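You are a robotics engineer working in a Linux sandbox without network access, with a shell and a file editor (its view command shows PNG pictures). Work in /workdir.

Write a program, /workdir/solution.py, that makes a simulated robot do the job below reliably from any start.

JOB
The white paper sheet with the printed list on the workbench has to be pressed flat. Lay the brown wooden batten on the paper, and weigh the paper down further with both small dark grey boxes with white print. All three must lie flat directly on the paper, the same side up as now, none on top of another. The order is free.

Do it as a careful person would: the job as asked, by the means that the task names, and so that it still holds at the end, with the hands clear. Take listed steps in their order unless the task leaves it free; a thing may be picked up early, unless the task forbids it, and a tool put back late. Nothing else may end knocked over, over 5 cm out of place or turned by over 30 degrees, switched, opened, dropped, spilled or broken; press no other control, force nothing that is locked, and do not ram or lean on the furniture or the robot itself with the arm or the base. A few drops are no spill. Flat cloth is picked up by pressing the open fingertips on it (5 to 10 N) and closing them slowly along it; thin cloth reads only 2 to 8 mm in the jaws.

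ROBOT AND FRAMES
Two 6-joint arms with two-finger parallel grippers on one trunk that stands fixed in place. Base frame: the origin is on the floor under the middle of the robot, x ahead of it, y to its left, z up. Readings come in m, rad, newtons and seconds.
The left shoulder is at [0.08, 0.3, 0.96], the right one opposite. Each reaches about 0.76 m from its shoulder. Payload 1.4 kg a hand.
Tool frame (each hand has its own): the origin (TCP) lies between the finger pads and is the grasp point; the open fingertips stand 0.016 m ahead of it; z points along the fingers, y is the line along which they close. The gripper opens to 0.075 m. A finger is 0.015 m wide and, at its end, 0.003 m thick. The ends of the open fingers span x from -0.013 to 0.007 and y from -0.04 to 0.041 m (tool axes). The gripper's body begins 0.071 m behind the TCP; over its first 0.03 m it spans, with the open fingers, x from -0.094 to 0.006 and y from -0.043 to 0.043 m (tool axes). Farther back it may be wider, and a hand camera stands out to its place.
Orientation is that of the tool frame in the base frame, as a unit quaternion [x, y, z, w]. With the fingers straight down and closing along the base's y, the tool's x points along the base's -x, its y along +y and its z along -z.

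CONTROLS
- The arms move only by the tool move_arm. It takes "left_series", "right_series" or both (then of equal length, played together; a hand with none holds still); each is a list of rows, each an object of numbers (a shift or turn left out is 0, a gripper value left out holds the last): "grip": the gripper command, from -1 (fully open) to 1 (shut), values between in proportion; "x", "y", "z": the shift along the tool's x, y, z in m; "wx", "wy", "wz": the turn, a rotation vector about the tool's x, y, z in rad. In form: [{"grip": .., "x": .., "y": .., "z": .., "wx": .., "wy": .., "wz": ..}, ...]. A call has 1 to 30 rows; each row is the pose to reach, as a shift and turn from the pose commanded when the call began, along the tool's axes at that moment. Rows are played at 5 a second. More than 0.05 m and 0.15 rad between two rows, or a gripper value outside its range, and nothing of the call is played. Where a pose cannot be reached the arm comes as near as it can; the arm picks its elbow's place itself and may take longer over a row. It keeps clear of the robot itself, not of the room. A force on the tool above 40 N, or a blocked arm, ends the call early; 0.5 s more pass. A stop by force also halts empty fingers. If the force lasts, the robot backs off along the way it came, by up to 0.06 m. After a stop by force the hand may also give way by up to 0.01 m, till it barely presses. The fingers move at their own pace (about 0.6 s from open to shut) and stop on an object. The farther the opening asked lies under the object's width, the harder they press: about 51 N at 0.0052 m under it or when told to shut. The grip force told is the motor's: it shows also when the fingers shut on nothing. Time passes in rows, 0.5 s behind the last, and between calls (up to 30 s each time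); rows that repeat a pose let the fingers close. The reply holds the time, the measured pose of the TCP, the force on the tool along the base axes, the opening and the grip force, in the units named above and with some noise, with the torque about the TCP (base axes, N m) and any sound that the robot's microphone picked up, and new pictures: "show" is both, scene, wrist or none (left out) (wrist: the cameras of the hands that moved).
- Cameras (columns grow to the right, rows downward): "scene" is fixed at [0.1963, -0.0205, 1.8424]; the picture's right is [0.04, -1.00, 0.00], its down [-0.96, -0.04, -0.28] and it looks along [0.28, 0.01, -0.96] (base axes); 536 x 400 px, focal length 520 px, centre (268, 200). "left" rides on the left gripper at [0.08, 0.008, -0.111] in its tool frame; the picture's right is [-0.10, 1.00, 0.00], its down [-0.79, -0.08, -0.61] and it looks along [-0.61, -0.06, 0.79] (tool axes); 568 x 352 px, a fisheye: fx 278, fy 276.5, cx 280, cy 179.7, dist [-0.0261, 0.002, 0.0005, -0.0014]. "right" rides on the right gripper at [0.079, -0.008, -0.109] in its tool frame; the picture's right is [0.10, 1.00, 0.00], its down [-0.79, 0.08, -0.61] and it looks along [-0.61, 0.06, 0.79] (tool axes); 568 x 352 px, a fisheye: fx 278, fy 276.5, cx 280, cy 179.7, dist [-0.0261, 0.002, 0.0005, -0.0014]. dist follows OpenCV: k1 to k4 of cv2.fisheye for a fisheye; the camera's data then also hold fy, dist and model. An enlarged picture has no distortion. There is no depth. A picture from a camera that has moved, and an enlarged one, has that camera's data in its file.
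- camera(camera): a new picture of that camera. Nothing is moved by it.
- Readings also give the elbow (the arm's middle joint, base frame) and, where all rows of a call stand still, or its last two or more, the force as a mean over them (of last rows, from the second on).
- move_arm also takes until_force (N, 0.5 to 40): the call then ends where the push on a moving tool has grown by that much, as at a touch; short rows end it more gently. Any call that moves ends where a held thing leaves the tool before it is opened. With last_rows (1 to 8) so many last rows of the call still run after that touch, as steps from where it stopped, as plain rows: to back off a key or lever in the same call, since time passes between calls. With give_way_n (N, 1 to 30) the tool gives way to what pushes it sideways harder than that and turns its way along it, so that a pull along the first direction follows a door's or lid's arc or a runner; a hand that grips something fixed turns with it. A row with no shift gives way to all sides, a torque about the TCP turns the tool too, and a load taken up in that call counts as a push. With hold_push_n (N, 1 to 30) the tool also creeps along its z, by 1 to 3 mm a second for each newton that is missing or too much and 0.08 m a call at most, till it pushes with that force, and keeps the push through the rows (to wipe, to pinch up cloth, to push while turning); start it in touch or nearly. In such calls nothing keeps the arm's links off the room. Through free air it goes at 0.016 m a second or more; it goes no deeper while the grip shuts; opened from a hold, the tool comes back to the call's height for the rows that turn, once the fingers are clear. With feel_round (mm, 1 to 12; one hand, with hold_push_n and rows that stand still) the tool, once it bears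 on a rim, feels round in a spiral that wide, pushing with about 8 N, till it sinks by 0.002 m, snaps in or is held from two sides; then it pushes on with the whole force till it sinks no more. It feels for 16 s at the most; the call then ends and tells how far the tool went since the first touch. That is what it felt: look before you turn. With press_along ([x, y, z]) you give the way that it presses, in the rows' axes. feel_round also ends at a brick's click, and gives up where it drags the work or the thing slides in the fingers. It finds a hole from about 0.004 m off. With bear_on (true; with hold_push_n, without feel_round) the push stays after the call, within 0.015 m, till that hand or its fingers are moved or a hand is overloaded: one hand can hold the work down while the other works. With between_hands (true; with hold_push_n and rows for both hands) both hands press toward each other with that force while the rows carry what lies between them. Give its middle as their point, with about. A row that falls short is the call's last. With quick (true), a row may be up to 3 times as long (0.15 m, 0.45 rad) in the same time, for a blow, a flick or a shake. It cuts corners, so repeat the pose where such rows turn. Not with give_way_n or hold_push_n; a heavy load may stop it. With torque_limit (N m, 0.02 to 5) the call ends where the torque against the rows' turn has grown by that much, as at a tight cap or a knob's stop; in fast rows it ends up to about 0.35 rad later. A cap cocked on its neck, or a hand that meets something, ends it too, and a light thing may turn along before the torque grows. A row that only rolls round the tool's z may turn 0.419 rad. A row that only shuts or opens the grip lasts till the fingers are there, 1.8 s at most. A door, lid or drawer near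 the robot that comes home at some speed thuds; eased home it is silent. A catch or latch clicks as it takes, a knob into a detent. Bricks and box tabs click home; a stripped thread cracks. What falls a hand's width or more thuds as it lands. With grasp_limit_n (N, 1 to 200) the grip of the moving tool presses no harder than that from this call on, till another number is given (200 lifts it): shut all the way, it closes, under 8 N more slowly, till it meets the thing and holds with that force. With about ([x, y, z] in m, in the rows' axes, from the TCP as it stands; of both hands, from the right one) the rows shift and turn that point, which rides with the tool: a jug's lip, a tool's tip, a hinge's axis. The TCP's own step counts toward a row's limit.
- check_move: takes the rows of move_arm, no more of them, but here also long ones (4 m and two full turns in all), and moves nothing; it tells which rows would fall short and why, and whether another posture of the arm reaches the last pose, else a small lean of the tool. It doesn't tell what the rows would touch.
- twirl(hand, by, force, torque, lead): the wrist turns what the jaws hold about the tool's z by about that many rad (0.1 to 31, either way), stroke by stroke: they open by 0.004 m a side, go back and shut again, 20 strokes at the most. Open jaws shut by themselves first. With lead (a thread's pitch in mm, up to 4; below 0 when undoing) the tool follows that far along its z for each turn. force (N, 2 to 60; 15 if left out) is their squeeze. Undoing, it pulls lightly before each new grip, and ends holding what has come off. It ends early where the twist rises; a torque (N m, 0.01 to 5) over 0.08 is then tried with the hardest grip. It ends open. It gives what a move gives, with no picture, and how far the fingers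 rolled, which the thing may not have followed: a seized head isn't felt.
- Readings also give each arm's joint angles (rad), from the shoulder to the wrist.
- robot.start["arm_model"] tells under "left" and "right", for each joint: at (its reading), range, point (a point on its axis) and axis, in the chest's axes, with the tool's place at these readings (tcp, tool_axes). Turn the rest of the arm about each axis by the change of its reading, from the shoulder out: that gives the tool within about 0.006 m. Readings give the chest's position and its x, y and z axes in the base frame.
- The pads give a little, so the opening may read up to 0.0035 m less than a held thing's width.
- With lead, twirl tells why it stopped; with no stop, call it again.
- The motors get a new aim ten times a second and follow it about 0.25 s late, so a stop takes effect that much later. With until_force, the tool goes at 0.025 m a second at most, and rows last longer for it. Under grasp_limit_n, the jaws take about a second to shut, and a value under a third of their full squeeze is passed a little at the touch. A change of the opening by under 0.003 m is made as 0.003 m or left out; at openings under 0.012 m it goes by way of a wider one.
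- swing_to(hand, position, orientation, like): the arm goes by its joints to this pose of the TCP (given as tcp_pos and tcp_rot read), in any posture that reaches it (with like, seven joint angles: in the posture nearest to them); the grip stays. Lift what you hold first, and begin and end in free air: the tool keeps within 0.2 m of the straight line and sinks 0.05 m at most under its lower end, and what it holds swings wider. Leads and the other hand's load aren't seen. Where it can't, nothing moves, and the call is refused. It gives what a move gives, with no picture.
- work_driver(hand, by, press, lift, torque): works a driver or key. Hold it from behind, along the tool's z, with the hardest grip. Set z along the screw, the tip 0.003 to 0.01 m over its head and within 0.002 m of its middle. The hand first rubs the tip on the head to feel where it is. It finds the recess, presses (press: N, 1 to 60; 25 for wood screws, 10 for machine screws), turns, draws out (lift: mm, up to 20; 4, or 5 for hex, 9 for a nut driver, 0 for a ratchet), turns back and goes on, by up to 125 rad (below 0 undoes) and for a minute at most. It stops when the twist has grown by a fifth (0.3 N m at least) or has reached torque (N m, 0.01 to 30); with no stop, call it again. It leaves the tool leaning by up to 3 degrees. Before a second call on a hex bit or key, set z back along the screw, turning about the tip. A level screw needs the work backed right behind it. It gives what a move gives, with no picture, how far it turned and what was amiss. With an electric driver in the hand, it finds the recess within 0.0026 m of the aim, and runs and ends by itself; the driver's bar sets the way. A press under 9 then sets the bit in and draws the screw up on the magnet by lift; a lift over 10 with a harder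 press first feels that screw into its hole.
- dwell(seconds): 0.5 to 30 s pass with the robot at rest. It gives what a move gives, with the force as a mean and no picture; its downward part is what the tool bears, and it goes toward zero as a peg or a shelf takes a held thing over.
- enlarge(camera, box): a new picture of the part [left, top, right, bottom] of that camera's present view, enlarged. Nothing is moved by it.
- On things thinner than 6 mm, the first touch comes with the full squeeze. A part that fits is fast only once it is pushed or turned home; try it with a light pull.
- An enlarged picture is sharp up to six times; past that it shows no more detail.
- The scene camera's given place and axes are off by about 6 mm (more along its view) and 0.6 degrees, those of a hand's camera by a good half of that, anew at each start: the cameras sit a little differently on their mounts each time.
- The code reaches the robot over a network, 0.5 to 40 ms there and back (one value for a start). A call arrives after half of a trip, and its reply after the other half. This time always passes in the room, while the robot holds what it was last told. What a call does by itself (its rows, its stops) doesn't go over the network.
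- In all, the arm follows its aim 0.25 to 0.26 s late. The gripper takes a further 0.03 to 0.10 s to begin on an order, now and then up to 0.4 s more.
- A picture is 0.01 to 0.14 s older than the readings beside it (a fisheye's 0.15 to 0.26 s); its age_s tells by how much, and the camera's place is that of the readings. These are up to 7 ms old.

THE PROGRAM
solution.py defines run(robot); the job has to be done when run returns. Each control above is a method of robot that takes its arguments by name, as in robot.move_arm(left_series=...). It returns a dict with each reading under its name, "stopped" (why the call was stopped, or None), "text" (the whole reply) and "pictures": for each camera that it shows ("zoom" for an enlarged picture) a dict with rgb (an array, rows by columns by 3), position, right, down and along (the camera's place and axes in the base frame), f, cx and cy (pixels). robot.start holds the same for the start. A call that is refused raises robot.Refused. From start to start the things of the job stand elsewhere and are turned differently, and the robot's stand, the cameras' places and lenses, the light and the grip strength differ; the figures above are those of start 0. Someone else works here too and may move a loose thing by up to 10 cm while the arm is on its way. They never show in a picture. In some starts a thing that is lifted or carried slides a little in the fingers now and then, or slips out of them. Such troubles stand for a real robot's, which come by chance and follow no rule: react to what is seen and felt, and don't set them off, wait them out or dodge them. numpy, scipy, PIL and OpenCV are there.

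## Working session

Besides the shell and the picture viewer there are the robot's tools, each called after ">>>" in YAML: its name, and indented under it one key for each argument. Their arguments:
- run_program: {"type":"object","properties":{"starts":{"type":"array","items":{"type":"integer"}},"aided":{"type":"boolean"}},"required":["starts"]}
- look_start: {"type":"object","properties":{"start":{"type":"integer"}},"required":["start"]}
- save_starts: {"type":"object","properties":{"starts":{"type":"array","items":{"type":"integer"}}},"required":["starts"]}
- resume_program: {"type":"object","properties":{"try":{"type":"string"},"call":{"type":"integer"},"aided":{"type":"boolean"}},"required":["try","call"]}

Start 0 reads:
time_s: 0.0
left_tcp_pos: [0.3978, 0.2994, 0.886]
left_tcp_rot: [0.005, 1.0, 0.002, 0.002]
left_contact_force: [-1.1, 0.2, 0.1]
left_ft_torque: [-0.02, 0.02, 0.0]
left_grip_width: 0.0749
left_grip_force: 0.0
left_joint angles: [0.003, 0.466, 0.0, 1.625, 1.047, 1.574, -0.005]
left_elbow: [0.198, 0.2989, 1.1958]
right_tcp_pos: [0.3967, -0.3006, 0.8847]
right_tcp_rot: [0.0, 1.0, 0.003, 0.0]
right_contact_force: [-0.4, 0.1, 0.3]
right_ft_torque: [-0.01, 0.05, -0.02]
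right_grip_width: 0.0749
right_grip_force: 0.0
right_joint angles: [-0.003, 0.466, 0.0, 1.628, 1.047, 1.566, -0.003]
right_elbow: [0.1992, -0.3009, 1.1961]
chest position: [-0.0001, 0.0001, 0.96]
chest axes: [[1.0, 0.0, 0.0], [0.0, 1.0, 0.0], [0.0, 0.0, 1.0]]
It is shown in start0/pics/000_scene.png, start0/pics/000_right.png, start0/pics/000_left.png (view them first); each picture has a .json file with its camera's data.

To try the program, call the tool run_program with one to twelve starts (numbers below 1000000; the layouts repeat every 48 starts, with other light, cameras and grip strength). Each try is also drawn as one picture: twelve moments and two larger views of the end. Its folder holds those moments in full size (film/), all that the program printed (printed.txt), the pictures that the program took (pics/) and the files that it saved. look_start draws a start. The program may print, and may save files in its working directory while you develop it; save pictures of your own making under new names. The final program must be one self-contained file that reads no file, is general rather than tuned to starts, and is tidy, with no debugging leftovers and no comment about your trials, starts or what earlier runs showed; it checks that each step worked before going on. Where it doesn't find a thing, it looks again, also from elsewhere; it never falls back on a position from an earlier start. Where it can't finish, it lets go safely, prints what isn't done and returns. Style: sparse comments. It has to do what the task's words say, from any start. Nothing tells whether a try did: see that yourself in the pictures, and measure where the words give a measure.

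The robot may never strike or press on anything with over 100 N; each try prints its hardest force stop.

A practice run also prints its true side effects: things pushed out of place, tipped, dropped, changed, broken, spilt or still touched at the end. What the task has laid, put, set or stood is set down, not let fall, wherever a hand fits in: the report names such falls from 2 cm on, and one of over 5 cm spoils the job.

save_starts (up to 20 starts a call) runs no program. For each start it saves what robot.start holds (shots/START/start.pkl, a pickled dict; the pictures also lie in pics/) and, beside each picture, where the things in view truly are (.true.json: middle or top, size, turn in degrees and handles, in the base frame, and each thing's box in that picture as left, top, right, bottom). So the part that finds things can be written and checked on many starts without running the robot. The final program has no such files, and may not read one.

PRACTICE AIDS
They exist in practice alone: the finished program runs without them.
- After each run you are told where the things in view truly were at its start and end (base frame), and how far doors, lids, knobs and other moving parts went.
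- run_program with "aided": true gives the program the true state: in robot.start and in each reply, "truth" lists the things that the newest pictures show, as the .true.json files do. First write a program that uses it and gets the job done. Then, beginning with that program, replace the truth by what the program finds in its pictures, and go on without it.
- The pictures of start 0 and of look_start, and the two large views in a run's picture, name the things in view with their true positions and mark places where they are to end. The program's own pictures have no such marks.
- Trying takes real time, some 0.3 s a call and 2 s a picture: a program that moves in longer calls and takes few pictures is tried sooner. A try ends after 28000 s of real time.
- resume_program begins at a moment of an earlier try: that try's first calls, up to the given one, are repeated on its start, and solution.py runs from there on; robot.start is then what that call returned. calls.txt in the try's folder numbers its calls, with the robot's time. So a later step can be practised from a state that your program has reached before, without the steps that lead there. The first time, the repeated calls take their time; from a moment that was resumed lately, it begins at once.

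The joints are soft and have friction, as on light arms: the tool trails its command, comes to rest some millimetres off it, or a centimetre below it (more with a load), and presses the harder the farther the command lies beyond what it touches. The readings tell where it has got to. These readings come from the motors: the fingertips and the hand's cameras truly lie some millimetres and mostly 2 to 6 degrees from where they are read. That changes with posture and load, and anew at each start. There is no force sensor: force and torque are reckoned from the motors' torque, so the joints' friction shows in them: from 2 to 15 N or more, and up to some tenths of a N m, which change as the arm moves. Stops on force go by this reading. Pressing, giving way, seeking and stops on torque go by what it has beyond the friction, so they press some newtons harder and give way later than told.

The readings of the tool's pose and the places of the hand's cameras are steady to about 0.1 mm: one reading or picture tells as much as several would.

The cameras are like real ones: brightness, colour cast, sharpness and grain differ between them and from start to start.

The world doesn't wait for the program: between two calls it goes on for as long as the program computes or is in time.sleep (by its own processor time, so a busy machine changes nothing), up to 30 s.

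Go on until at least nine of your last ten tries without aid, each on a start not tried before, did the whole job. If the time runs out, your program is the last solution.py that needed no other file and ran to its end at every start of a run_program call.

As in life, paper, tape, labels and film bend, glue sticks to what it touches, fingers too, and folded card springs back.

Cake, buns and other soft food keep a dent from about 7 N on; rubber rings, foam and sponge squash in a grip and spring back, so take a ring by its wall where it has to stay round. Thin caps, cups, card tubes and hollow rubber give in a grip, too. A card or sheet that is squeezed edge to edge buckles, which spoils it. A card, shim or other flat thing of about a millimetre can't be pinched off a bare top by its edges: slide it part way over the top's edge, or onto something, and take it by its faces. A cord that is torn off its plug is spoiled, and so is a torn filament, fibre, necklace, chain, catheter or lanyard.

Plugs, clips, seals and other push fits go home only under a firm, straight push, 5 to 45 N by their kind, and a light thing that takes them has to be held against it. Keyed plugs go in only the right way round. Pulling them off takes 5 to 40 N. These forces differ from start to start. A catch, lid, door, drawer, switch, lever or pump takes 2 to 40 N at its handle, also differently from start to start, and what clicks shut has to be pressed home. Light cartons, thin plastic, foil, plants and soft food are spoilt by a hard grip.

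```bash
cd /workdir; ls -laR . | head -50; cat start0/pics/*.json; nproc; free -g; python3 -V; pip list 2>/dev/null
```

```text
.:
total 16
drwxr-xr-x  4 agent agent 4096 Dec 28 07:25 .
drwxr-xr-x 22 root  root  4096 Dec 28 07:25 ..
drwxr-xr-x  2 agent agent 4096 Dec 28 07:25 pics
drwxr-xr-x  3 agent agent 4096 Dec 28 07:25 start0

./pics:
total 8
drwxr-xr-x 2 agent agent 4096 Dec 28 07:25 .
drwxr-xr-x 4 agent agent 4096 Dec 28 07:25 ..

./start0:
total 12
drwxr-xr-x 3 agent agent 4096 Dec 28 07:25 .
drwxr-xr-x 4 agent agent 4096 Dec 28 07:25 ..
drwxr-xr-x 2 agent agent 4096 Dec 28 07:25 pics

./start0/pics:
total 988
drwxr-xr-x 2 agent agent   4096 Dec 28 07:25 .
drwxr-xr-x 3 agent agent   4096 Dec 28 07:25 ..
-rw-r--r-- 1 agent agent    273 Jan  1  1970 000_left.json
-rw-r--r-- 1 agent agent 318680 Jan  1  1970 000_left.png
-rw-r--r-- 1 agent agent    274 Jan  1  1970 000_right.json
-rw-r--r-- 1 agent agent 328559 Jan  1  1970 000_right.png
-rw-r--r-- 1 agent agent    197 Jan  1  1970 000_scene.json
-rw-r--r-- 1 agent agent 339687 Jan  1  1970 000_scene.png
{"position": [0.3176, 0.3087, 0.9965], "right": [0.1067, 0.9943, 0.0046], "down": [0.7841, -0.087, 0.6145], "along": [0.6113, -0.0619, -0.789], "f": 278.0, "cx": 280.0, "cy": 179.7, "fy": 276.5, "dist": [-0.0261, 0.002, 0.0005, -0.0014], "model": "fisheye", "age_s": 0.192}{"position": [0.3182, -0.3086, 0.9934], "right": [-0.0975, 0.9952, 0.0051], "down": [0.7873, 0.074, 0.6121], "along": [0.6088, 0.0637, -0.7907], "f": 278.0, "cx": 280.0, "cy": 179.7, "fy": 276.5, "dist": [-0.0261, 0.002, 0.0005, -0.0014], "model": "fisheye", "age_s": 0.231}{"position": [0.1963, -0.0205, 1.8424], "right": [0.044, -0.999, 0.0], "down": [-0.9584, -0.0422, -0.2823], "along": [0.2821, 0.0124, -0.9593], "f": 519.9, "cx": 268.0, "cy": 200.0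, "age_s": 0.103}2
               total        used        free      shared  buff/cache   available
Mem:               3           0           3           0           0           3
Swap:              0           0           0
Python 3.13.15
```

View /workdir/start0/pics/000_scene.png

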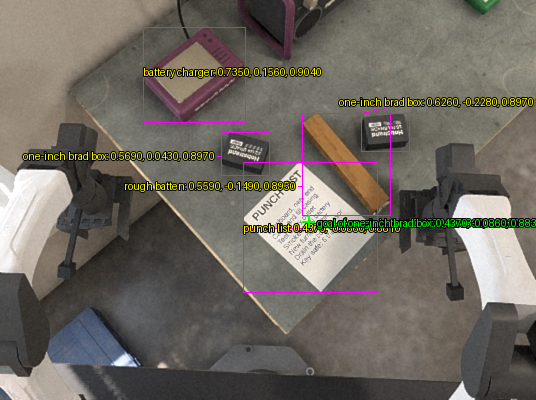

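View /workdir/start0/pics/000_right.png

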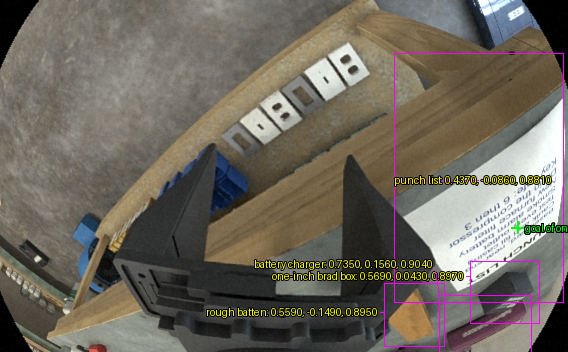

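View /workdir/start0/pics/000_left.png

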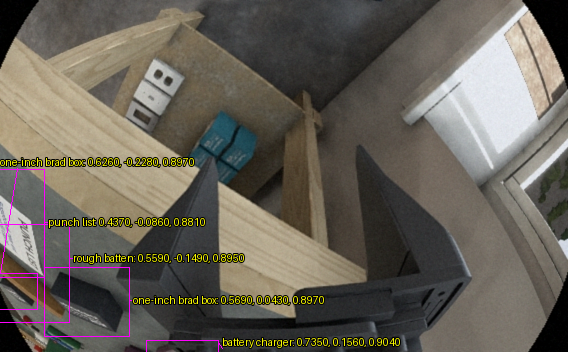

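>>> save_starts:
  starts: [0,1,2,3,4,5,6,7,8,9,10,11,12,13,14,15,16,17,18,19]

```text
shots/0: start.pkl, pics/000_scene.true.json, pics/000_right.true.json, pics/000_left.true.json
shots/1: start.pkl, pics/000_scene.true.json, pics/000_right.true.json, pics/000_left.true.json
shots/2: start.pkl, pics/000_scene.true.json, pics/000_right.true.json, pics/000_left.true.json
shots/3: start.pkl, pics/000_scene.true.json, pics/000_right.true.json, pics/000_left.true.json
shots/4: start.pkl, pics/000_scene.true.json, pics/000_right.true.json, pics/000_left.true.json
shots/5: start.pkl, pics/000_scene.true.json, pics/000_right.true.json, pics/000_left.true.json
shots/6: start.pkl, pics/000_scene.true.json, pics/000_right.true.json, pics/000_left.true.json
shots/7: start.pkl, pics/000_scene.true.json, pics/000_right.true.json, pics/000_left.true.json
shots/8: start.pkl, pics/000_scene.true.json, pics/000_right.true.json, pics/000_left.true.json
shots/9: start.pkl, pics/000_scene.true.json, pics/000_right.true.json, pics/000_left.true.json
shots/10: start.pkl, pics/000_scene.true.json, pics/000_right.true.json, pics/000_left.true.json
shots/11: start.pkl, pics/000_scene.true.json, pics/000_right.true.json, pics/000_left.true.json
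shots/12: start.pkl, pics/000_scene.true.json, pics/000_right.true.json, pics/000_left.true.json
shots/13: start.pkl, pics/000_scene.true.json, pics/000_right.true.json, pics/000_left.true.json
shots/14: start.pkl, pics/000_scene.true.json, pics/000_right.true.json, pics/000_left.true.json
shots/15: start.pkl, pics/000_scene.true.json, pics/000_right.true.json, pics/000_left.true.json
shots/16: start.pkl, pics/000_scene.true.json, pics/000_right.true.json, pics/000_left.true.json
shots/17: start.pkl, pics/000_scene.true.json, pics/000_right.true.json, pics/000_left.true.json
shots/18: start.pkl, pics/000_scene.true.json, pics/000_right.true.json, pics/000_left.true.json
shots/19: start.pkl, pics/000_scene.true.json, pics/000_right.true.json, pics/000_left.true.json
```

```bash
cd /workdir; ls -R shots | head -40; python3 -c "
import numpy, scipy, cv2, PIL; print(numpy.__version__, scipy.__version__, cv2.__version__, PIL.__version__)"; python3 -m pip list 2>/dev/null
```

```text
shots:
0
1
10
11
12
13
14
15
16
17
18
19
2
3
4
5
6
7
8
9

shots/0:
pics
start.pkl

shots/0/pics:
000_left.json
000_left.png
000_left.true.json
000_right.json
000_right.png
000_right.true.json
000_scene.json
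000_scene.png
000_scene.true.json

shots/1:
pics
start.pkl
2.3.5 1.16.1 4.12.0 12.3.0
```

```bash
cd /workdir; cat shots/0/pics/000_scene.true.json; echo; python3 -c "
import pickle
d=pickle.load(open('shots/0/start.pkl','rb'))
for k,v in d.items():
    if k=='pictures':
        for c,p in v.items(): print(c,{a:(b if a!='rgb' else b.shape) for a,b in p.items()})
    else: print(k,':',v)
"
mkdir -p my; cat > my/mont.py <<'E'
import sys,pickle,numpy as np,cv2
out=sys.argv[1]; st=[int(a) for a in sys.argv[2:]]
ims=[]
for s in st:
    d=pickle.load(open(f'/workdir/shots/{s}/start.pkl','rb'))
    im=np.ascontiguousarray(d['pictures']['scene']['rgb'][:,:,::-1])
    cv2.putText(im,str(s),(5,25),0,0.8,(0,255,255),2)
    ims.append(im)
while len(ims)%3: ims.append(ims[0]*0)
cv2.imwrite(out,np.vstack([np.hstack(ims[i:i+3]) for i in range(0,len(ims),3)]))
E
python3 my/mont.py my/m0.png 0 1 2 3 4 5 6 7 8; python3 my/mont.py my/m1.png 9 10 11 12 13 14 15 16 17
```

```text
{"time_s": 0.0, "things": [{"name": "rough batten", "centre": [0.559, -0.149, 0.895], "size": [0.22, 0.038, 0.03], "yaw": -141.0, "tilt": 0, "foot_top_z": [0.88, 0.91], "box": [302, 113, 390, 215]}, {"name": "punch list", "centre": [0.437, -0.086, 0.881], "corners": [[0.442, 0.042, 0.88], [0.311, -0.109, 0.88], [0.432, -0.214, 0.88], [0.563, -0.063, 0.88]], "top_z": 0.882, "own_corners": [[0.311, -0.109, 0.88], [0.432, -0.214, 0.88], [0.563, -0.063, 0.88], [0.442, 0.042, 0.88]], "lies_open": 1.0, "box": [243, 162, 377, 292]}, {"name": "one-inch brad box", "centre": [0.626, -0.228, 0.897], "size": [0.08, 0.058, 0.034], "yaw": 98.0, "tilt": 0, "foot_top_z": [0.88, 0.914], "box": [361, 113, 409, 151]}, {"name": "one-inch brad box", "centre": [0.569, 0.043, 0.897], "size": [0.08, 0.058, 0.034], "yaw": 76.0, "tilt": 0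, "foot_top_z": [0.88, 0.914], "box": [221, 132, 269, 175]}, {"name": "battery charger", "centre": [0.735, 0.156, 0.904], "size": [0.17, 0.124, 0.048], "yaw": -45.0, "tilt": 0, "foot_top_z": [0.88, 0.928], "box": [143, 27, 245, 122]}]}
stopped : None
text : time_s: 0.0
left_tcp_pos: [0.3978, 0.2994, 0.886]
left_tcp_rot: [0.005, 1.0, 0.002, 0.002]
left_contact_force: [-1.1, 0.2, 0.1]
left_ft_torque: [-0.02, 0.02, 0.0]
left_grip_width: 0.0749
left_grip_force: 0.0
left_joint angles: [0.003, 0.466, 0.0, 1.625, 1.047, 1.574, -0.005]
left_elbow: [0.198, 0.2989, 1.1958]
right_tcp_pos: [0.3967, -0.3006, 0.8847]
right_tcp_rot: [0.0, 1.0, 0.003, 0.0]
right_contact_force: [-0.4, 0.1, 0.3]
right_ft_torque: [-0.01, 0.05, -0.02]
right_grip_width: 0.0749
right_grip_force: 0.0
right_joint angles: [-0.003, 0.466, 0.0, 1.628, 1.047, 1.566, -0.003]
right_elbow: [0.1992, -0.3009, 1.1961]
chest position: [-0.0001, 0.0001, 0.96]
chest axes: [[1.0, 0.0, 0.0], [0.0, 1.0, 0.0], [0.0, 0.0, 1.0]]
time_s : 0.0
left_tcp_pos : [0.3978, 0.2994, 0.886]
left_tcp_rot : [0.005, 1.0, 0.002, 0.002]
left_contact_force : [-1.1, 0.2, 0.1]
left_ft_torque : [-0.02, 0.02, 0.0]
left_grip_width : 0.0749
left_grip_force : 0.0
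left_joint angles : [0.003, 0.466, 0.0, 1.625, 1.047, 1.574, -0.005]
left_elbow : [0.198, 0.2989, 1.1958]
right_tcp_pos : [0.3967, -0.3006, 0.8847]
right_tcp_rot : [0.0, 1.0, 0.003, 0.0]
right_contact_force : [-0.4, 0.1, 0.3]
right_ft_torque : [-0.01, 0.05, -0.02]
right_grip_width : 0.0749
right_grip_force : 0.0
right_joint angles : [-0.003, 0.466, 0.0, 1.628, 1.047, 1.566, -0.003]
right_elbow : [0.1992, -0.3009, 1.1961]
chest position : [-0.0001, 0.0001, 0.96]
chest axes : [[1.0, 0.0, 0.0], [0.0, 1.0, 0.0], [0.0, 0.0, 1.0]]
scene {'position': array([ 0.1963, -0.0205,  1.8424]), 'right': array([ 0.044, -0.999,  0.   ]), 'down': array([-0.9584, -0.0422, -0.2823]), 'along': array([ 0.2821,  0.0124, -0.9593]), 'f': 519.9, 'cx': 268.0, 'cy': 200.0, 'age_s': 0.103, 'rgb': (400, 536, 3)}
right {'position': array([ 0.3182, -0.3086,  0.9934]), 'right': array([-0.0975,  0.9952,  0.0051]), 'down': array([0.7873, 0.074 , 0.6121]), 'along': array([ 0.6088,  0.0637, -0.7907]), 'f': 278.0, 'cx': 280.0, 'cy': 179.7, 'fy': 276.5, 'dist': array([-0.0261,  0.002 ,  0.0005, -0.0014]), 'model': 'fisheye', 'age_s': 0.231, 'rgb': (352, 568, 3)}
left {'position': array([0.3176, 0.3087, 0.9965]), 'right': array([0.1067, 0.9943, 0.0046]), 'down': array([ 0.7841, -0.087 ,  0.6145]), 'along': array([ 0.6113, -0.0619, -0.789 ]), 'f': 278.0, 'cx': 280.0, 'cy': 179.7, 'fy': 276.5, 'dist': array([-0.0261,  0.002 ,  0.0005, -0.0014]), 'model': 'fisheye', 'age_s': 0.192, 'rgb': (352, 568, 3)}
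arm_model : {'left': {'at': [0.00401, 0.46548, 0.0, 1.62473, 1.0479, 1.57516, -0.00541], 'range': [[-2.58309, 3.01942], [-1.53589, 2.05949], [0.0, 0.0], [0.03491, 3.05433], [-1.53589, 1.53589], [0.03491, 3.10669], [-2.05949, 2.05949]], 'point': [[0.06, 0.3, -0.0409], [0.08, 0.2999, 0.0], [0.08, 0.2999, 0.0], [0.1985, 0.2994, 0.2359], [0.441, 0.2984, 0.1664], [0.4807, 0.2983, 0.0925], [0.4413, 0.2986, 0.0571]], 'axis': [[0.0, 0.0, -1.0], [0.004, 1.0, 0.0], [0.0, 0.0, 0.0], [0.004, 1.0, 0.0], [0.004, 1.0, 0.0], [1.0, -0.004, 0.0036], [-0.0036, -0.0043, 1.0]], 'slides': [False, False, False, False, False, False, False], 'tcp': [0.3978, 0.2996, -0.0741], 'tool_axes': [[-1.0, 0.0095, -0.0036], [0.0094, 0.9999, 0.0043], [0.0036, 0.0043, -1.0]]}, 'right': {'at': [-0.00419, 0.46653, 0.0, 1.62857, 1.04702, 1.56573, -0.00419], 'range': [[-2.58309, 3.01942], [-1.53589, 2.05949], [0.0, 0.0], [0.03491, 3.05433], [-1.53589, 1.53589], [0.03491, 3.10669], [-2.05949, 2.05949]], 'point': [[0.06, -0.3, -0.0409], [0.08, -0.3001, 0.0], [0.08, -0.3001, 0.0], [0.1987, -0.3006, 0.2358], [0.4409, -0.3016, 0.1651], [0.4803, -0.3018, 0.0911], [0.4408, -0.3014, 0.0558]], 'axis': [[0.0, 0.0, 1.0], [0.0043, 1.0, 0.0], [0.0, 0.0, 0.0], [0.0043, 1.0, 0.0], [0.0043, 1.0, 0.0], [-1.0, 0.0043, 0.0005], [-0.0004, 0.0051, -1.0]], 'slides': [False, False, False, False, False, False, False], 'tcp': [0.3967, -0.3008, -0.0752], 'tool_axes': [[-1.0, 0.0001, 0.0004], [0.0001, 1.0, 0.0051], [-0.0004, 0.0051, -1.0]]}}
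```

View /workdir/my/m0.png

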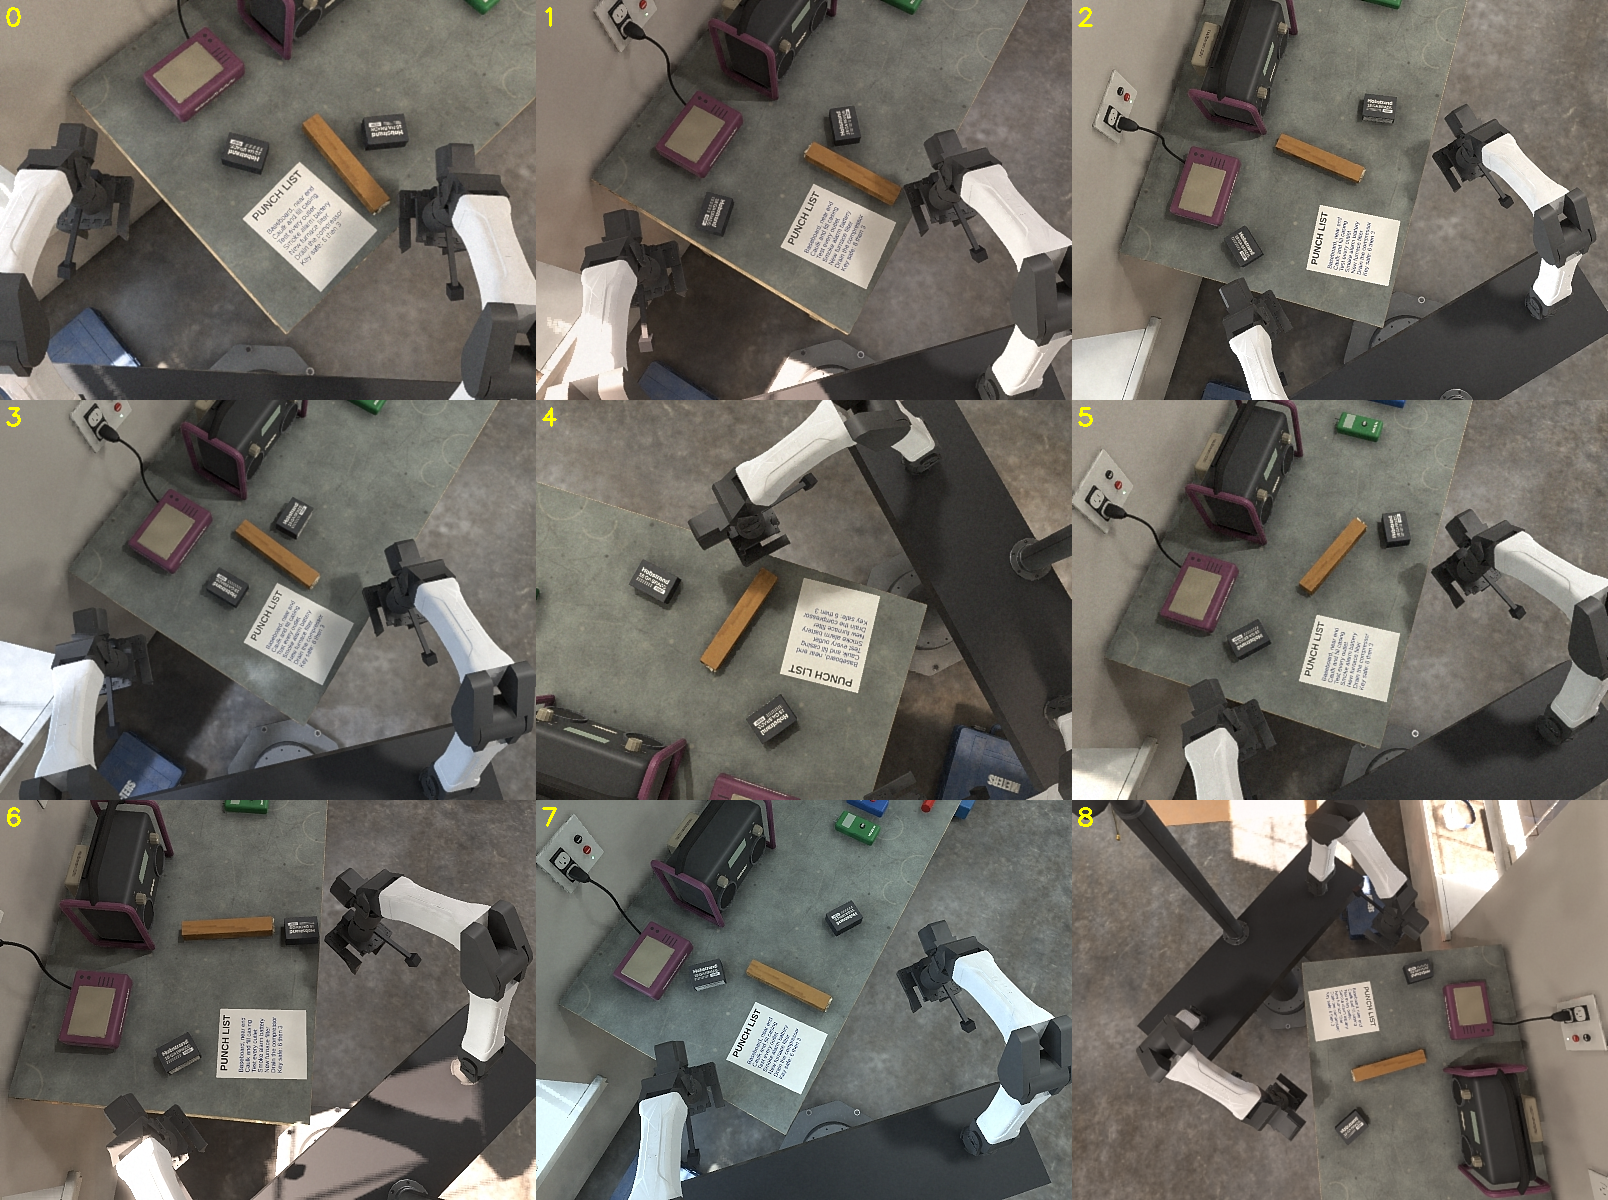

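View /workdir/my/m1.png

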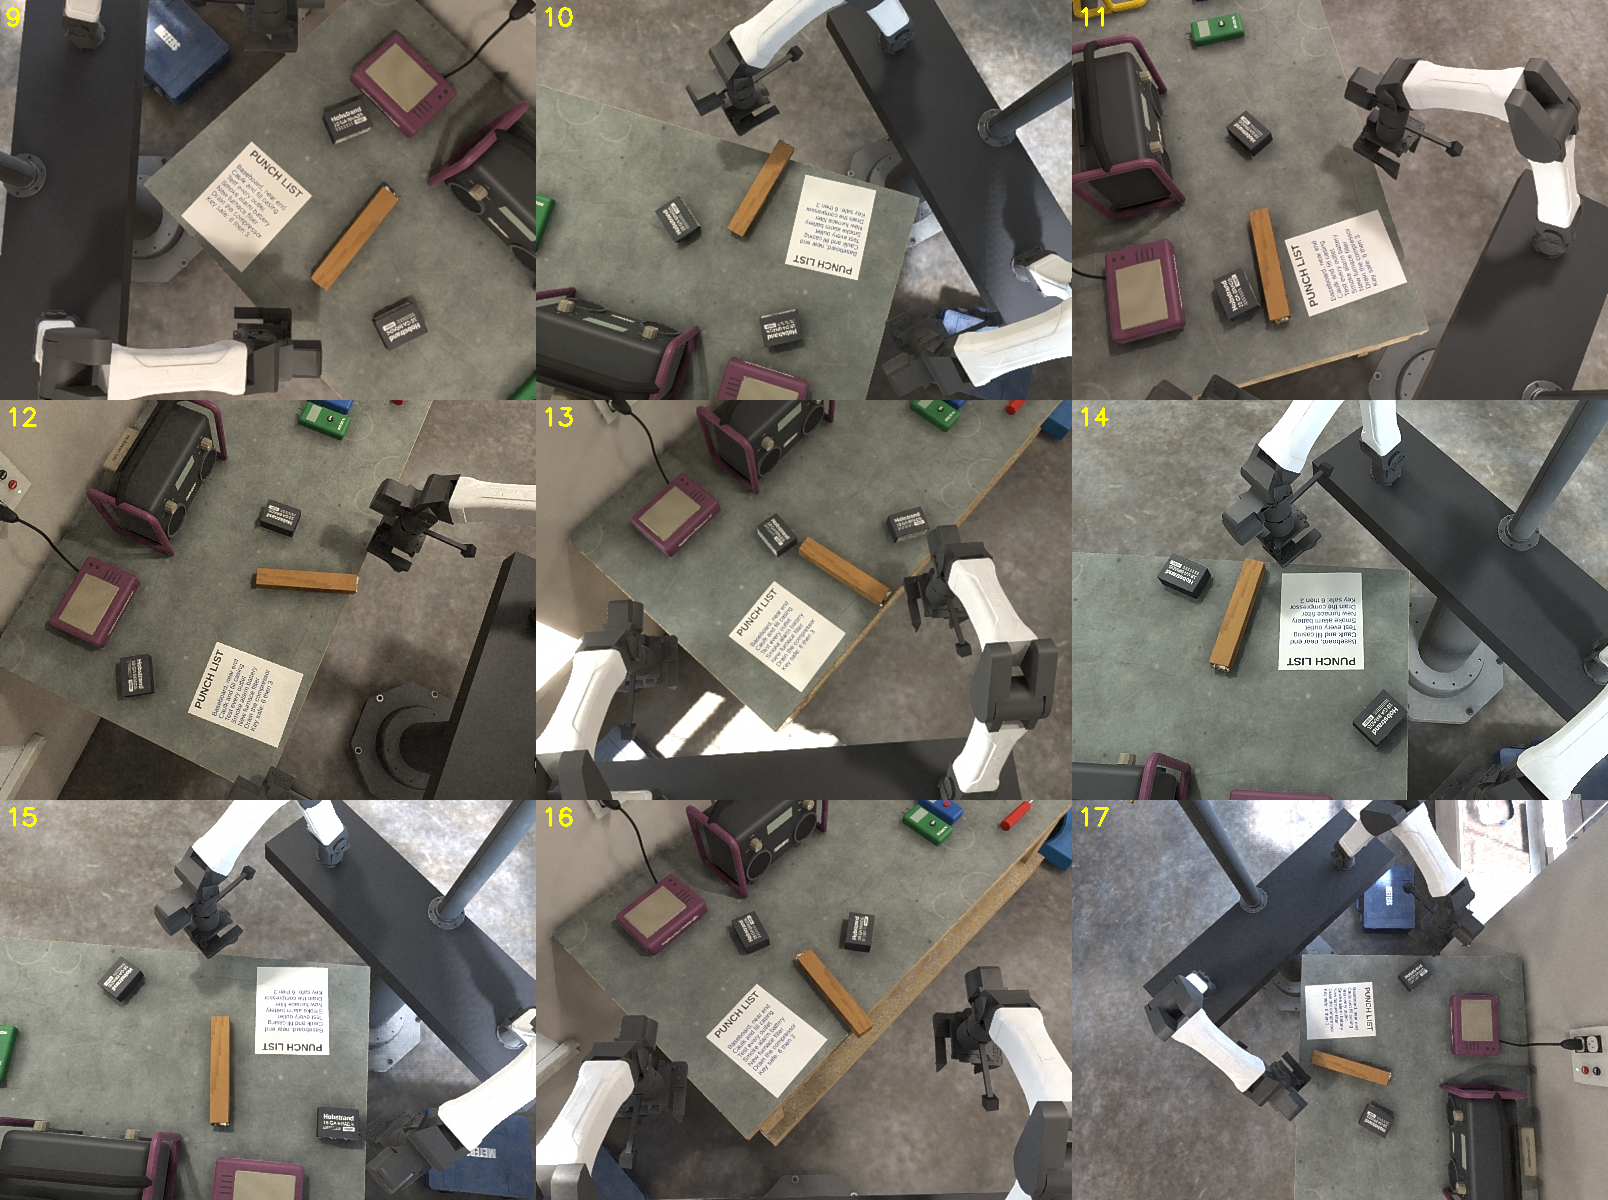

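>>> save_starts:
  starts: [20,21,22,23,24,25,26,27,28,29,30,31,32,33,34,35,36,37,38,39]

```text
shots/20: start.pkl, pics/000_scene.true.json, pics/000_right.true.json, pics/000_left.true.json
shots/21: start.pkl, pics/000_scene.true.json, pics/000_right.true.json, pics/000_left.true.json
shots/22: start.pkl, pics/000_scene.true.json, pics/000_right.true.json, pics/000_left.true.json
shots/23: start.pkl, pics/000_scene.true.json, pics/000_right.true.json, pics/000_left.true.json
shots/24: start.pkl, pics/000_scene.true.json, pics/000_right.true.json, pics/000_left.true.json
shots/25: start.pkl, pics/000_scene.true.json, pics/000_right.true.json, pics/000_left.true.json
shots/26: start.pkl, pics/000_scene.true.json, pics/000_right.true.json, pics/000_left.true.json
shots/27: start.pkl, pics/000_scene.true.json, pics/000_right.true.json, pics/000_left.true.json
shots/28: start.pkl, pics/000_scene.true.json, pics/000_right.true.json, pics/000_left.true.json
shots/29: start.pkl, pics/000_scene.true.json, pics/000_right.true.json, pics/000_left.true.json
shots/30: start.pkl, pics/000_scene.true.json, pics/000_right.true.json, pics/000_left.true.json
shots/31: start.pkl, pics/000_scene.true.json, pics/000_right.true.json, pics/000_left.true.json
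shots/32: start.pkl, pics/000_scene.true.json, pics/000_right.true.json, pics/000_left.true.json
shots/33: start.pkl, pics/000_scene.true.json, pics/000_right.true.json, pics/000_left.true.json
shots/34: start.pkl, pics/000_scene.true.json, pics/000_right.true.json, pics/000_left.true.json
shots/35: start.pkl, pics/000_scene.true.json, pics/000_right.true.json, pics/000_left.true.json
shots/36: start.pkl, pics/000_scene.true.json, pics/000_right.true.json, pics/000_left.true.json
shots/37: start.pkl, pics/000_scene.true.json, pics/000_right.true.json, pics/000_left.true.json
shots/38: start.pkl, pics/000_scene.true.json, pics/000_right.true.json, pics/000_left.true.json
shots/39: start.pkl, pics/000_scene.true.json, pics/000_right.true.json, pics/000_left.true.json
```

>>> save_starts:
  starts: [40,41,42,43,44,45,46,47,48,49,50,51,52,53,54,55,56,57,58,59]

```text
shots/40: start.pkl, pics/000_scene.true.json, pics/000_right.true.json, pics/000_left.true.json
shots/41: start.pkl, pics/000_scene.true.json, pics/000_right.true.json, pics/000_left.true.json
shots/42: start.pkl, pics/000_scene.true.json, pics/000_right.true.json, pics/000_left.true.json
shots/43: start.pkl, pics/000_scene.true.json, pics/000_right.true.json, pics/000_left.true.json
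shots/44: start.pkl, pics/000_scene.true.json, pics/000_right.true.json, pics/000_left.true.json
shots/45: start.pkl, pics/000_scene.true.json, pics/000_right.true.json, pics/000_left.true.json
shots/46: start.pkl, pics/000_scene.true.json, pics/000_right.true.json, pics/000_left.true.json
shots/47: start.pkl, pics/000_scene.true.json, pics/000_right.true.json, pics/000_left.true.json
shots/48: start.pkl, pics/000_scene.true.json, pics/000_right.true.json, pics/000_left.true.json
shots/49: start.pkl, pics/000_scene.true.json, pics/000_right.true.json, pics/000_left.true.json
shots/50: start.pkl, pics/000_scene.true.json, pics/000_right.true.json, pics/000_left.true.json
shots/51: start.pkl, pics/000_scene.true.json, pics/000_right.true.json, pics/000_left.true.json
shots/52: start.pkl, pics/000_scene.true.json, pics/000_right.true.json, pics/000_left.true.json
shots/53: start.pkl, pics/000_scene.true.json, pics/000_right.true.json, pics/000_left.true.json
shots/54: start.pkl, pics/000_scene.true.json, pics/000_right.true.json, pics/000_left.true.json
shots/55: start.pkl, pics/000_scene.true.json, pics/000_right.true.json, pics/000_left.true.json
shots/56: start.pkl, pics/000_scene.true.json, pics/000_right.true.json, pics/000_left.true.json
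shots/57: start.pkl, pics/000_scene.true.json, pics/000_right.true.json, pics/000_left.true.json
shots/58: start.pkl, pics/000_scene.true.json, pics/000_right.true.json, pics/000_left.true.json
shots/59: start.pkl, pics/000_scene.true.json, pics/000_right.true.json, pics/000_left.true.json
```

```bash
cd /workdir; cat > my/stats.py <<'E'
import json,pickle,numpy as np
for s in range(60):
    t=json.load(open(f'shots/{s}/pics/000_scene.true.json'))['things']
    d=pickle.load(open(f'shots/{s}/start.pkl','rb'))
    p=d['pictures']['scene']
    o=f"{s:2d} cam {np.round(p['position'],2)} f{p['f']:.0f} L{np.round(d['left_tcp_pos'],2)} "
    for x in t:
        n=x['name'].split()[-1][:3]
        if 'corners' in x:
            c=np.array(x['own_corners']); e=c[1]-c[0]; e2=c[2]-c[1]
            o+=f"|P {x['centre']} {np.degrees(np.arctan2(e[1],e[0])):.0f} {np.linalg.norm(e):.3f}x{np.linalg.norm(e2):.3f}"
        elif n in('bat','box'): o+=f"|{n} {x['centre'][0]:.2f},{x['centre'][1]:.2f} {x['yaw']:.0f}"+('' if x['size'] in ([0.22, 0.038, 0.03],[0.08, 0.058, 0.034]) else str(x['size']))
    print(o)
E
python3 my/stats.py
```

```text
 0 cam [ 0.2  -0.02  1.84] f520 L[0.4  0.3  0.89] |bat 0.56,-0.15 -141|P [0.437, -0.086, 0.881] -41 0.160x0.200|box 0.63,-0.23 98|box 0.57,0.04 76
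 1 cam [0.24 0.04 1.83] f451 L[0.4  0.3  0.89] |bat 0.56,-0.15 46|P [0.437, -0.086, 0.881] -41 0.160x0.200|box 0.68,-0.17 -6|box 0.54,0.16 150
 2 cam [0.31 0.1  2.2 ] f550 L[0.31 0.3  0.88] |bat 0.63,-0.01 -143|P [0.402, 0.02, 0.881] -41 0.159x0.201|box 0.67,-0.20 -127|box 0.53,0.25 -177
 3 cam [0.29 0.03 1.86] f432 L[0.4  0.3  0.89] |bat 0.63,-0.08 -141|P [0.437, -0.086, 0.881] -41 0.160x0.200|box 0.71,-0.14 -43|box 0.57,0.05 47Traceback (most recent call last):
  File "/workdir/my/stats.py", line 10, in <module>
    c=np.array(x['own_corners']); e=c[1]-c[0]; e2=c[2]-c[1]
               ~^^^^^^^^^^^^^^^
KeyError: 'own_corners'
```

```bash
cd /workdir; cat shots/4/pics/000_scene.true.json; echo; cat > my/stats.py <<'E'
import json,pickle,numpy as np
for s in range(60):
    t=json.load(open(f'shots/{s}/pics/000_scene.true.json'))['things']
    d=pickle.load(open(f'shots/{s}/start.pkl','rb'))
    p=d['pictures']['scene']
    o=f"{s:2d} cam {np.round(p['position'],2)} f{p['f']:.0f} L{np.round(d['left_tcp_pos'],2)} "
    for x in t:
        n=x['name'].split()[-1][:3]
        if 'corners' in x:
            c=np.array(x.get('own_corners',x['corners'])); e=c[1]-c[0]; e2=c[2]-c[1]
            o+=f"|P {x['centre']} {np.degrees(np.arctan2(e[1],e[0])):.0f}"
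        elif n in('bat','box'): o+=f"|{n} {x['centre'][0]:.2f},{x['centre'][1]:.2f} {x['yaw']:.0f}"+('' if x['size'] in ([0.22, 0.038, 0.03],[0.08, 0.058, 0.034]) else str(x['size']))
    print(o)
E
python3 my/stats.py; cat shots/*/pics/000_*.true.json | grep -o '"name": "[^"]*"' | sort | uniq -c
```

```text
{"time_s": 0.0, "things": [{"name": "rough batten", "centre": [0.549, -0.161, 0.895], "size": [0.22, 0.038, 0.03], "yaw": 30.0, "tilt": 0, "foot_top_z": [0.88, 0.91], "box": [164, 167, 242, 272]}, {"name": "punch list", "centre": [0.402, -0.051, 0.881], "corners": [[0.407, 0.077, 0.88], [0.276, -0.074, 0.88], [0.396, -0.179, 0.88], [0.528, -0.028, 0.88]], "top_z": 0.882, "own_corners": [[0.276, -0.074, 0.88], [0.396, -0.179, 0.88], [0.528, -0.028, 0.88], [0.407, 0.077, 0.88]], "lies_open": 1.0, "box": [244, 178, 344, 293]}, {"name": "one-inch brad box", "centre": [0.668, -0.305, 0.897], "size": [0.08, 0.058, 0.034], "yaw": 126.0, "tilt": 0, "foot_top_z": [0.88, 0.914], "box": [93, 159, 146, 204]}, {"name": "one-inch brad box", "centre": [0.58, 0.042, 0.897], "size": [0.08, 0.058, 0.034], "yaw": 8.0, "tilt": 0, "foot_top_z": [0.88, 0.914], "box": [210, 294, 261, 344]}, {"name": "battery charger", "centre": [0.7, 0.191, 0.904], "size": [0.17, 0.124, 0.048], "yaw": -45.0, "tilt": 0, "foot_top_z": [0.88, 0.928], "box": [173, 373, 265, 400]}, {"name": "battery charger cord", "centre": [0.803, 0.217, 1.001], "corners": [[0.771, 0.205, 0.9], [0.771, 0.205, 0.9], [0.824, 0.236, 1.101], [0.824, 0.236, 1.101]], "top_z": 1.102}]}
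 0 cam [ 0.2  -0.02  1.84] f520 L[0.4  0.3  0.89] |bat 0.56,-0.15 -141|P [0.437, -0.086, 0.881] -41|box 0.63,-0.23 98|box 0.57,0.04 76
 1 cam [0.24 0.04 1.83] f451 L[0.4  0.3  0.89] |bat 0.56,-0.15 46|P [0.437, -0.086, 0.881] -41|box 0.68,-0.17 -6|box 0.54,0.16 150
 2 cam [0.31 0.1  2.2 ] f550 L[0.31 0.3  0.88] |bat 0.63,-0.01 -143|P [0.402, 0.02, 0.881] -41|box 0.67,-0.20 -127|box 0.53,0.25 -177
 3 cam [0.29 0.03 1.86] f432 L[0.4  0.3  0.89] |bat 0.63,-0.08 -141|P [0.437, -0.086, 0.881] -41|box 0.71,-0.14 -43|box 0.57,0.05 47
 4 cam [ 0.47 -0.01  1.91] f506 L[0.4  0.3  0.89] |bat 0.55,-0.16 30|P [0.402, -0.051, 0.881] -41|box 0.67,-0.30 126|box 0.58,0.04 8|P [0.803, 0.217, 1.001] 0
 5 cam [0.23 0.12 1.83] f416 L[0.31 0.3  0.89] |bat 0.64,-0.06 -65|P [0.402, 0.02, 0.881] -41|box 0.63,-0.23 -20|box 0.54,0.21 92
 6 cam [0.22 0.15 1.81] f419 L[0.31 0.3  0.89] |bat 0.68,-0.10 -126|P [0.402, 0.02, 0.881] -41|box 0.55,-0.23 54|box 0.50,0.18 -100
 7 cam [0.26 0.08 1.83] f381 L[0.31 0.3  0.88] |bat 0.54,0.02 -133|P [0.402, 0.091, 0.881] -41|box 0.68,-0.17 104|box 0.63,0.21 -91
 8 cam [ 0.48 -0.09  1.86] f312 L[0.31 0.3  0.89] |bat 0.61,-0.02 -125|P [0.402, 0.02, 0.881] -41|box 0.64,-0.23 80|box 0.51,0.27 -124
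 9 cam [ 0.45 -0.18  1.89] f518 L[0.4  0.3  0.89] |bat 0.61,-0.11 53|P [0.402, -0.051, 0.881] -41|box 0.69,-0.27 -153|box 0.59,0.12 23|P [0.803, 0.217, 1.001] 0
10 cam [0.49 0.04 1.86] f443 L[0.31 0.3  0.89] |bat 0.50,-0.12 -148|P [0.402, 0.02, 0.881] -41|box 0.69,-0.15 -84|box 0.60,0.16 -16
11 cam [0.28 0.17 1.84] f493 L[0.39 0.3  0.89] |bat 0.53,0.03 134|P [0.402, -0.051, 0.881] -41|box 0.72,-0.19 -14|box 0.55,0.11 -33|P [0.803, 0.217, 1.001] 0
12 cam [0.52 0.18 1.86] f458 L[0.4  0.3  0.89] |bat 0.58,-0.15 -160|P [0.598, 0.13, 0.881] -86|box 0.69,-0.26 4|box 0.82,0.19 124
13 cam [0.17 0.   1.85] f453 L[0.3  0.3  0.89] |bat 0.54,-0.11 -129|P [0.402, 0.02, 0.881] -41|box 0.64,-0.27 -76|box 0.63,0.03 -146
14 cam [0.61 0.18 1.84] f527 L[0.39 0.3  0.89] |bat 0.52,-0.23 35|P [0.402, -0.122, 0.881] -41|box 0.55,-0.37 -66|box 0.45,0.09 4
15 cam [0.61 0.14 1.86] f458 L[0.39 0.3  0.89] |bat 0.60,-0.05 51|P [0.402, -0.051, 0.881] -41|box 0.65,-0.35 14|box 0.49,0.19 136|P [0.803, 0.217, 1.001] 0
16 cam [0.18 0.01 1.81] f458 L[0.31 0.3  0.89] |bat 0.57,-0.05 35|P [0.472, 0.091, 0.881] -41|box 0.71,-0.12 -10|box 0.72,0.13 26
17 cam [ 0.49 -0.12  1.86] f334 L[0.39 0.3  0.89] |bat 0.54,-0.14 29|P [0.402, -0.051, 0.881] -41|box 0.69,-0.19 -162|box 0.48,0.18 83|P [0.803, 0.217, 1.001] 0
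18 cam [0.29 0.01 1.88] f505 L[0.39 0.3  0.89] |bat 0.55,-0.08 -40|P [0.402, -0.122, 0.881] -41|box 0.53,-0.33 70|box 0.63,-0.02 -8
19 cam [ 0.45 -0.12  1.87] f496 L[0.4  0.3  0.89] |bat 0.63,-0.14 46|P [0.402, -0.051, 0.881] -41|box 0.66,-0.23 37|box 0.64,0.07 -128|P [0.803, 0.217, 1.001] 0
20 cam [ 0.55 -0.03  1.86] f368 L[0.31 0.3  0.89] |bat 0.57,-0.11 -161|P [0.402, 0.02, 0.881] -41|box 0.67,-0.20 20|box 0.53,0.26 111
21 cam [ 0.68 -0.07  1.86] f511 L[0.4  0.3  0.89] |bat 0.47,-0.14 43|P [0.402, -0.051, 0.881] -41|box 0.63,-0.30 -97|box 0.47,0.21 132|P [0.803, 0.217, 1.001] 0
22 cam [0.63 0.05 1.88] f550 L[0.4  0.3  0.88] |bat 0.66,-0.17 92|P [0.402, -0.051, 0.881] -41|box 0.53,-0.28 126|box 0.51,0.11 -151|P [0.803, 0.217, 1.001] 0
23 cam [0.23 0.04 2.2 ] f550 L[0.4  0.3  0.88] |bat 0.57,-0.10 57|P [0.402, -0.051, 0.881] -41|box 0.65,-0.16 -123|box 0.52,0.11 -174|P [0.803, 0.217, 1.001] 0
24 cam [ 0.22 -0.21  1.81] f511 L[0.39 0.3  0.89] |bat 0.69,-0.00 -61|P [0.437, -0.016, 0.881] -41|box 0.63,-0.23 162|box 0.48,0.18 13
25 cam [0.46 0.24 1.84] f525 L[0.4  0.3  0.89] |bat 0.66,-0.15 -41|P [0.437, -0.086, 0.881] -41|box 0.54,-0.30 27|box 0.59,0.07 -92
26 cam [0.29 0.14 1.84] f408 L[0.4  0.3  0.89] |bat 0.61,-0.07 35|P [0.402, -0.051, 0.881] -41|box 0.70,-0.20 120|box 0.58,0.10 -116|P [0.803, 0.217, 1.001] 0
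27 cam [ 0.5  -0.15  1.86] f500 L[0.4  0.3  0.89] |bat 0.63,-0.03 31|P [0.437, -0.016, 0.881] -41|box 0.68,-0.17 167|box 0.58,0.10 17
28 cam [0.3  0.14 1.83] f428 L[0.4  0.3  0.89] |bat 0.54,-0.12 62|P [0.402, -0.051, 0.881] -41|box 0.60,-0.24 -62|box 0.57,0.14 8|P [0.803, 0.217, 1.001] 0
29 cam [0.4  0.02 1.87] f356 L[0.4  0.3  0.89] |bat 0.51,-0.16 -136|P [0.402, -0.051, 0.881] -41|box 0.65,-0.21 8|box 0.48,0.17 -109|P [0.803, 0.217, 1.001] 0
30 cam [ 0.21 -0.08  1.87] f446 L[0.4  0.3  0.89] |bat 0.59,-0.12 -141|P [0.402, -0.051, 0.881] -41|box 0.72,-0.25 157|box 0.55,0.10 7|P [0.803, 0.217, 1.001] 0
31 cam [ 0.46 -0.18  1.84] f488 L[0.3  0.3  0.89] |bat 0.58,0.03 -142|P [0.472, 0.091, 0.881] -41|box 0.63,-0.16 -5|box 0.59,0.23 -165
32 cam [ 0.56 -0.3   1.87] f384 L[0.4  0.3  0.89] |bat 0.58,-0.11 -132|P [0.402, -0.051, 0.881] -41|box 0.61,-0.33 172|box 0.53,0.15 60|P [0.803, 0.217, 1.001] 0
33 cam [ 0.11 -0.08  1.84] f471 L[0.4  0.3  0.89] |bat 0.53,-0.20 -144|P [0.402, -0.051, 0.881] -41|box 0.73,-0.19 79|box 0.48,0.17 -15|P [0.803, 0.217, 1.001] 0
34 cam [ 0.17 -0.13  1.81] f515 L[0.4  0.3  0.89] |bat 0.55,-0.11 26|P [0.402, -0.051, 0.881] -41|box 0.61,-0.25 39|box 0.53,0.17 177|P [0.803, 0.217, 1.001] 0
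35 cam [ 0.21 -0.1   1.81] f486 L[0.31 0.3  0.88] |bat 0.60,0.04 -139|P [0.402, 0.02, 0.881] -41|box 0.60,-0.13 84|box 0.57,0.17 38
36 cam [ 0.69 -0.18  1.84] f500 L[0.4  0.3  0.89] |bat 0.72,-0.18 49|P [0.598, 0.03, 0.881] -86|box 0.56,-0.20 -108|box 0.80,0.15 58
37 cam [ 0.29 -0.1   1.83] f400 L[0.4  0.3  0.89] |bat 0.66,-0.06 125|P [0.402, -0.051, 0.881] -41|box 0.70,-0.26 122|box 0.55,0.25 91|P [0.803, 0.217, 1.001] 0
38 cam [0.26 0.06 1.87] f480 L[0.4  0.3  0.89] |bat 0.68,-0.18 -82|P [0.437, -0.086, 0.881] -41|box 0.53,-0.29 153|box 0.60,0.12 127
39 cam [ 0.76 -0.08  1.85] f496 L[0.4  0.3  0.89] |bat 0.57,-0.03 174|P [0.598, 0.13, 0.881] -86|box 0.69,-0.22 177|box 0.78,-0.00 160
40 cam [ 0.5  -0.1   1.87] f472 L[0.4  0.3  0.89] |bat 0.63,-0.04 45|P [0.402, -0.051, 0.881] -41|box 0.62,-0.21 18|box 0.52,0.07 126|P [0.803, 0.217, 1.001] 0
41 cam [ 0.19 -0.    1.85] f497 L[0.4  0.3  0.89] |bat 0.56,-0.06 -32|P [0.402, -0.122, 0.881] -41|box 0.58,-0.29 -54|box 0.51,0.15 -149|P [0.803, 0.146, 1.001] 0
42 cam [0.27 0.08 1.81] f396 L[0.4  0.3  0.89] |bat 0.57,-0.10 48|P [0.437, -0.016, 0.881] -41|box 0.68,-0.11 123|box 0.48,0.21 160
43 cam [ 0.38 -0.11  1.88] f499 L[0.4  0.3  0.88] |bat 0.51,-0.18 -123|P [0.402, -0.051, 0.881] -41|box 0.54,-0.30 18|box 0.62,0.09 153|P [0.803, 0.217, 1.001] 0
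44 cam [ 0.42 -0.31  1.85] f517 L[0.4  0.3  0.88] |bat 0.63,-0.10 76|P [0.402, -0.051, 0.881] -41|box 0.72,-0.21 13|box 0.59,0.13 -72|P [0.803, 0.217, 1.001] 0
45 cam [0.78 0.17 1.84] f420 L[0.4  0.3  0.89] |bat 0.72,0.04 -179|P [0.598, 0.23, 0.881] -86|box 0.61,-0.13 133|box 0.77,0.25 -83
46 cam [0.4  0.03 1.86] f456 L[0.31 0.3  0.88] |bat 0.56,-0.06 -101|P [0.472, 0.091, 0.881] -41|box 0.71,-0.13 38|box 0.64,0.21 48
47 cam [0.55 0.23 1.83] f528 L[0.4  0.3  0.89] |bat 0.66,-0.12 23|P [0.402, -0.051, 0.881] -41|box 0.54,-0.29 146|box 0.54,0.08 31|P [0.803, 0.217, 1.001] 0
48 cam [ 0.59 -0.15  1.87] f488 L[0.4  0.3  0.89] |bat 0.56,-0.15 -141|P [0.437, -0.086, 0.881] -41|box 0.63,-0.23 98|box 0.57,0.04 76
49 cam [0.16 0.07 1.8 ] f466 L[0.4  0.3  0.88] |bat 0.56,-0.15 46|P [0.437, -0.086, 0.881] -41|box 0.68,-0.17 -6|box 0.54,0.16 150
50 cam [0.53 0.04 1.86] f508 L[0.31 0.3  0.88] |bat 0.63,-0.01 -143|P [0.402, 0.02, 0.881] -41|box 0.67,-0.20 -127|box 0.53,0.25 -177
51 cam [ 0.21 -0.05  1.84] f462 L[0.4  0.3  0.89] |bat 0.63,-0.08 -141|P [0.437, -0.086, 0.881] -41|box 0.71,-0.14 -43|box 0.57,0.05 47
52 cam [ 0.43 -0.12  1.91] f425 L[0.4  0.3  0.89] |bat 0.55,-0.16 30|P [0.402, -0.051, 0.881] -41|box 0.67,-0.30 126|box 0.58,0.04 8|P [0.803, 0.217, 1.001] 0
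53 cam [0.19 0.04 1.82] f430 L[0.31 0.3  0.89] |bat 0.64,-0.06 -65|P [0.402, 0.02, 0.881] -41|box 0.63,-0.23 -20|box 0.54,0.21 92
54 cam [ 0.27 -0.11  1.83] f547 L[0.31 0.3  0.88] |bat 0.68,-0.10 -126|P [0.402, 0.02, 0.881] -41|box 0.55,-0.23 54|box 0.50,0.18 -100
55 cam [0.58 0.22 1.83] f471 L[0.31 0.3  0.88] |bat 0.54,0.02 -133|P [0.402, 0.091, 0.881] -41|box 0.68,-0.17 104|box 0.63,0.21 -91
56 cam [0.69 0.08 1.82] f499 L[0.31 0.3  0.89] |bat 0.61,-0.02 -125|P [0.402, 0.02, 0.881] -41|box 0.64,-0.23 80|box 0.51,0.27 -124
57 cam [0.51 0.26 1.84] f496 L[0.4  0.3  0.88] |bat 0.61,-0.11 53|P [0.402, -0.051, 0.881] -41|box 0.69,-0.27 -153|box 0.59,0.12 23|P [0.803, 0.217, 1.001] 0
58 cam [ 0.43 -0.19  1.84] f542 L[0.31 0.3  0.89] |bat 0.50,-0.12 -148|P [0.402, 0.02, 0.881] -41|box 0.69,-0.15 -84|box 0.60,0.16 -16
59 cam [ 0.29 -0.01  1.87] f414 L[0.39 0.3  0.89] |bat 0.53,0.03 134|P [0.402, -0.051, 0.881] -41|box 0.72,-0.19 -14|box 0.55,0.11 -33|P [0.803, 0.217, 1.001] 0
     75 "name": "battery charger cord"
    159 "name": "battery charger"
      9 "name": "laser measure button"
      3 "name": "laser measure"
     12 "name": "moisture meter button"
     12 "name": "moisture meter"
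    360 "name": "one-inch brad box"
    180 "name": "punch list"
    180 "name": "rough batten"
      3 "name": "screwdriver"
```

```bash
cd /workdir; python3 my/mont.py my/m2.png 18 19 20 21 22 23 24 25 26; python3 my/mont.py my/m3.png 36 39 45 31 33 37 41 44 47
```

```text
(no output)
```

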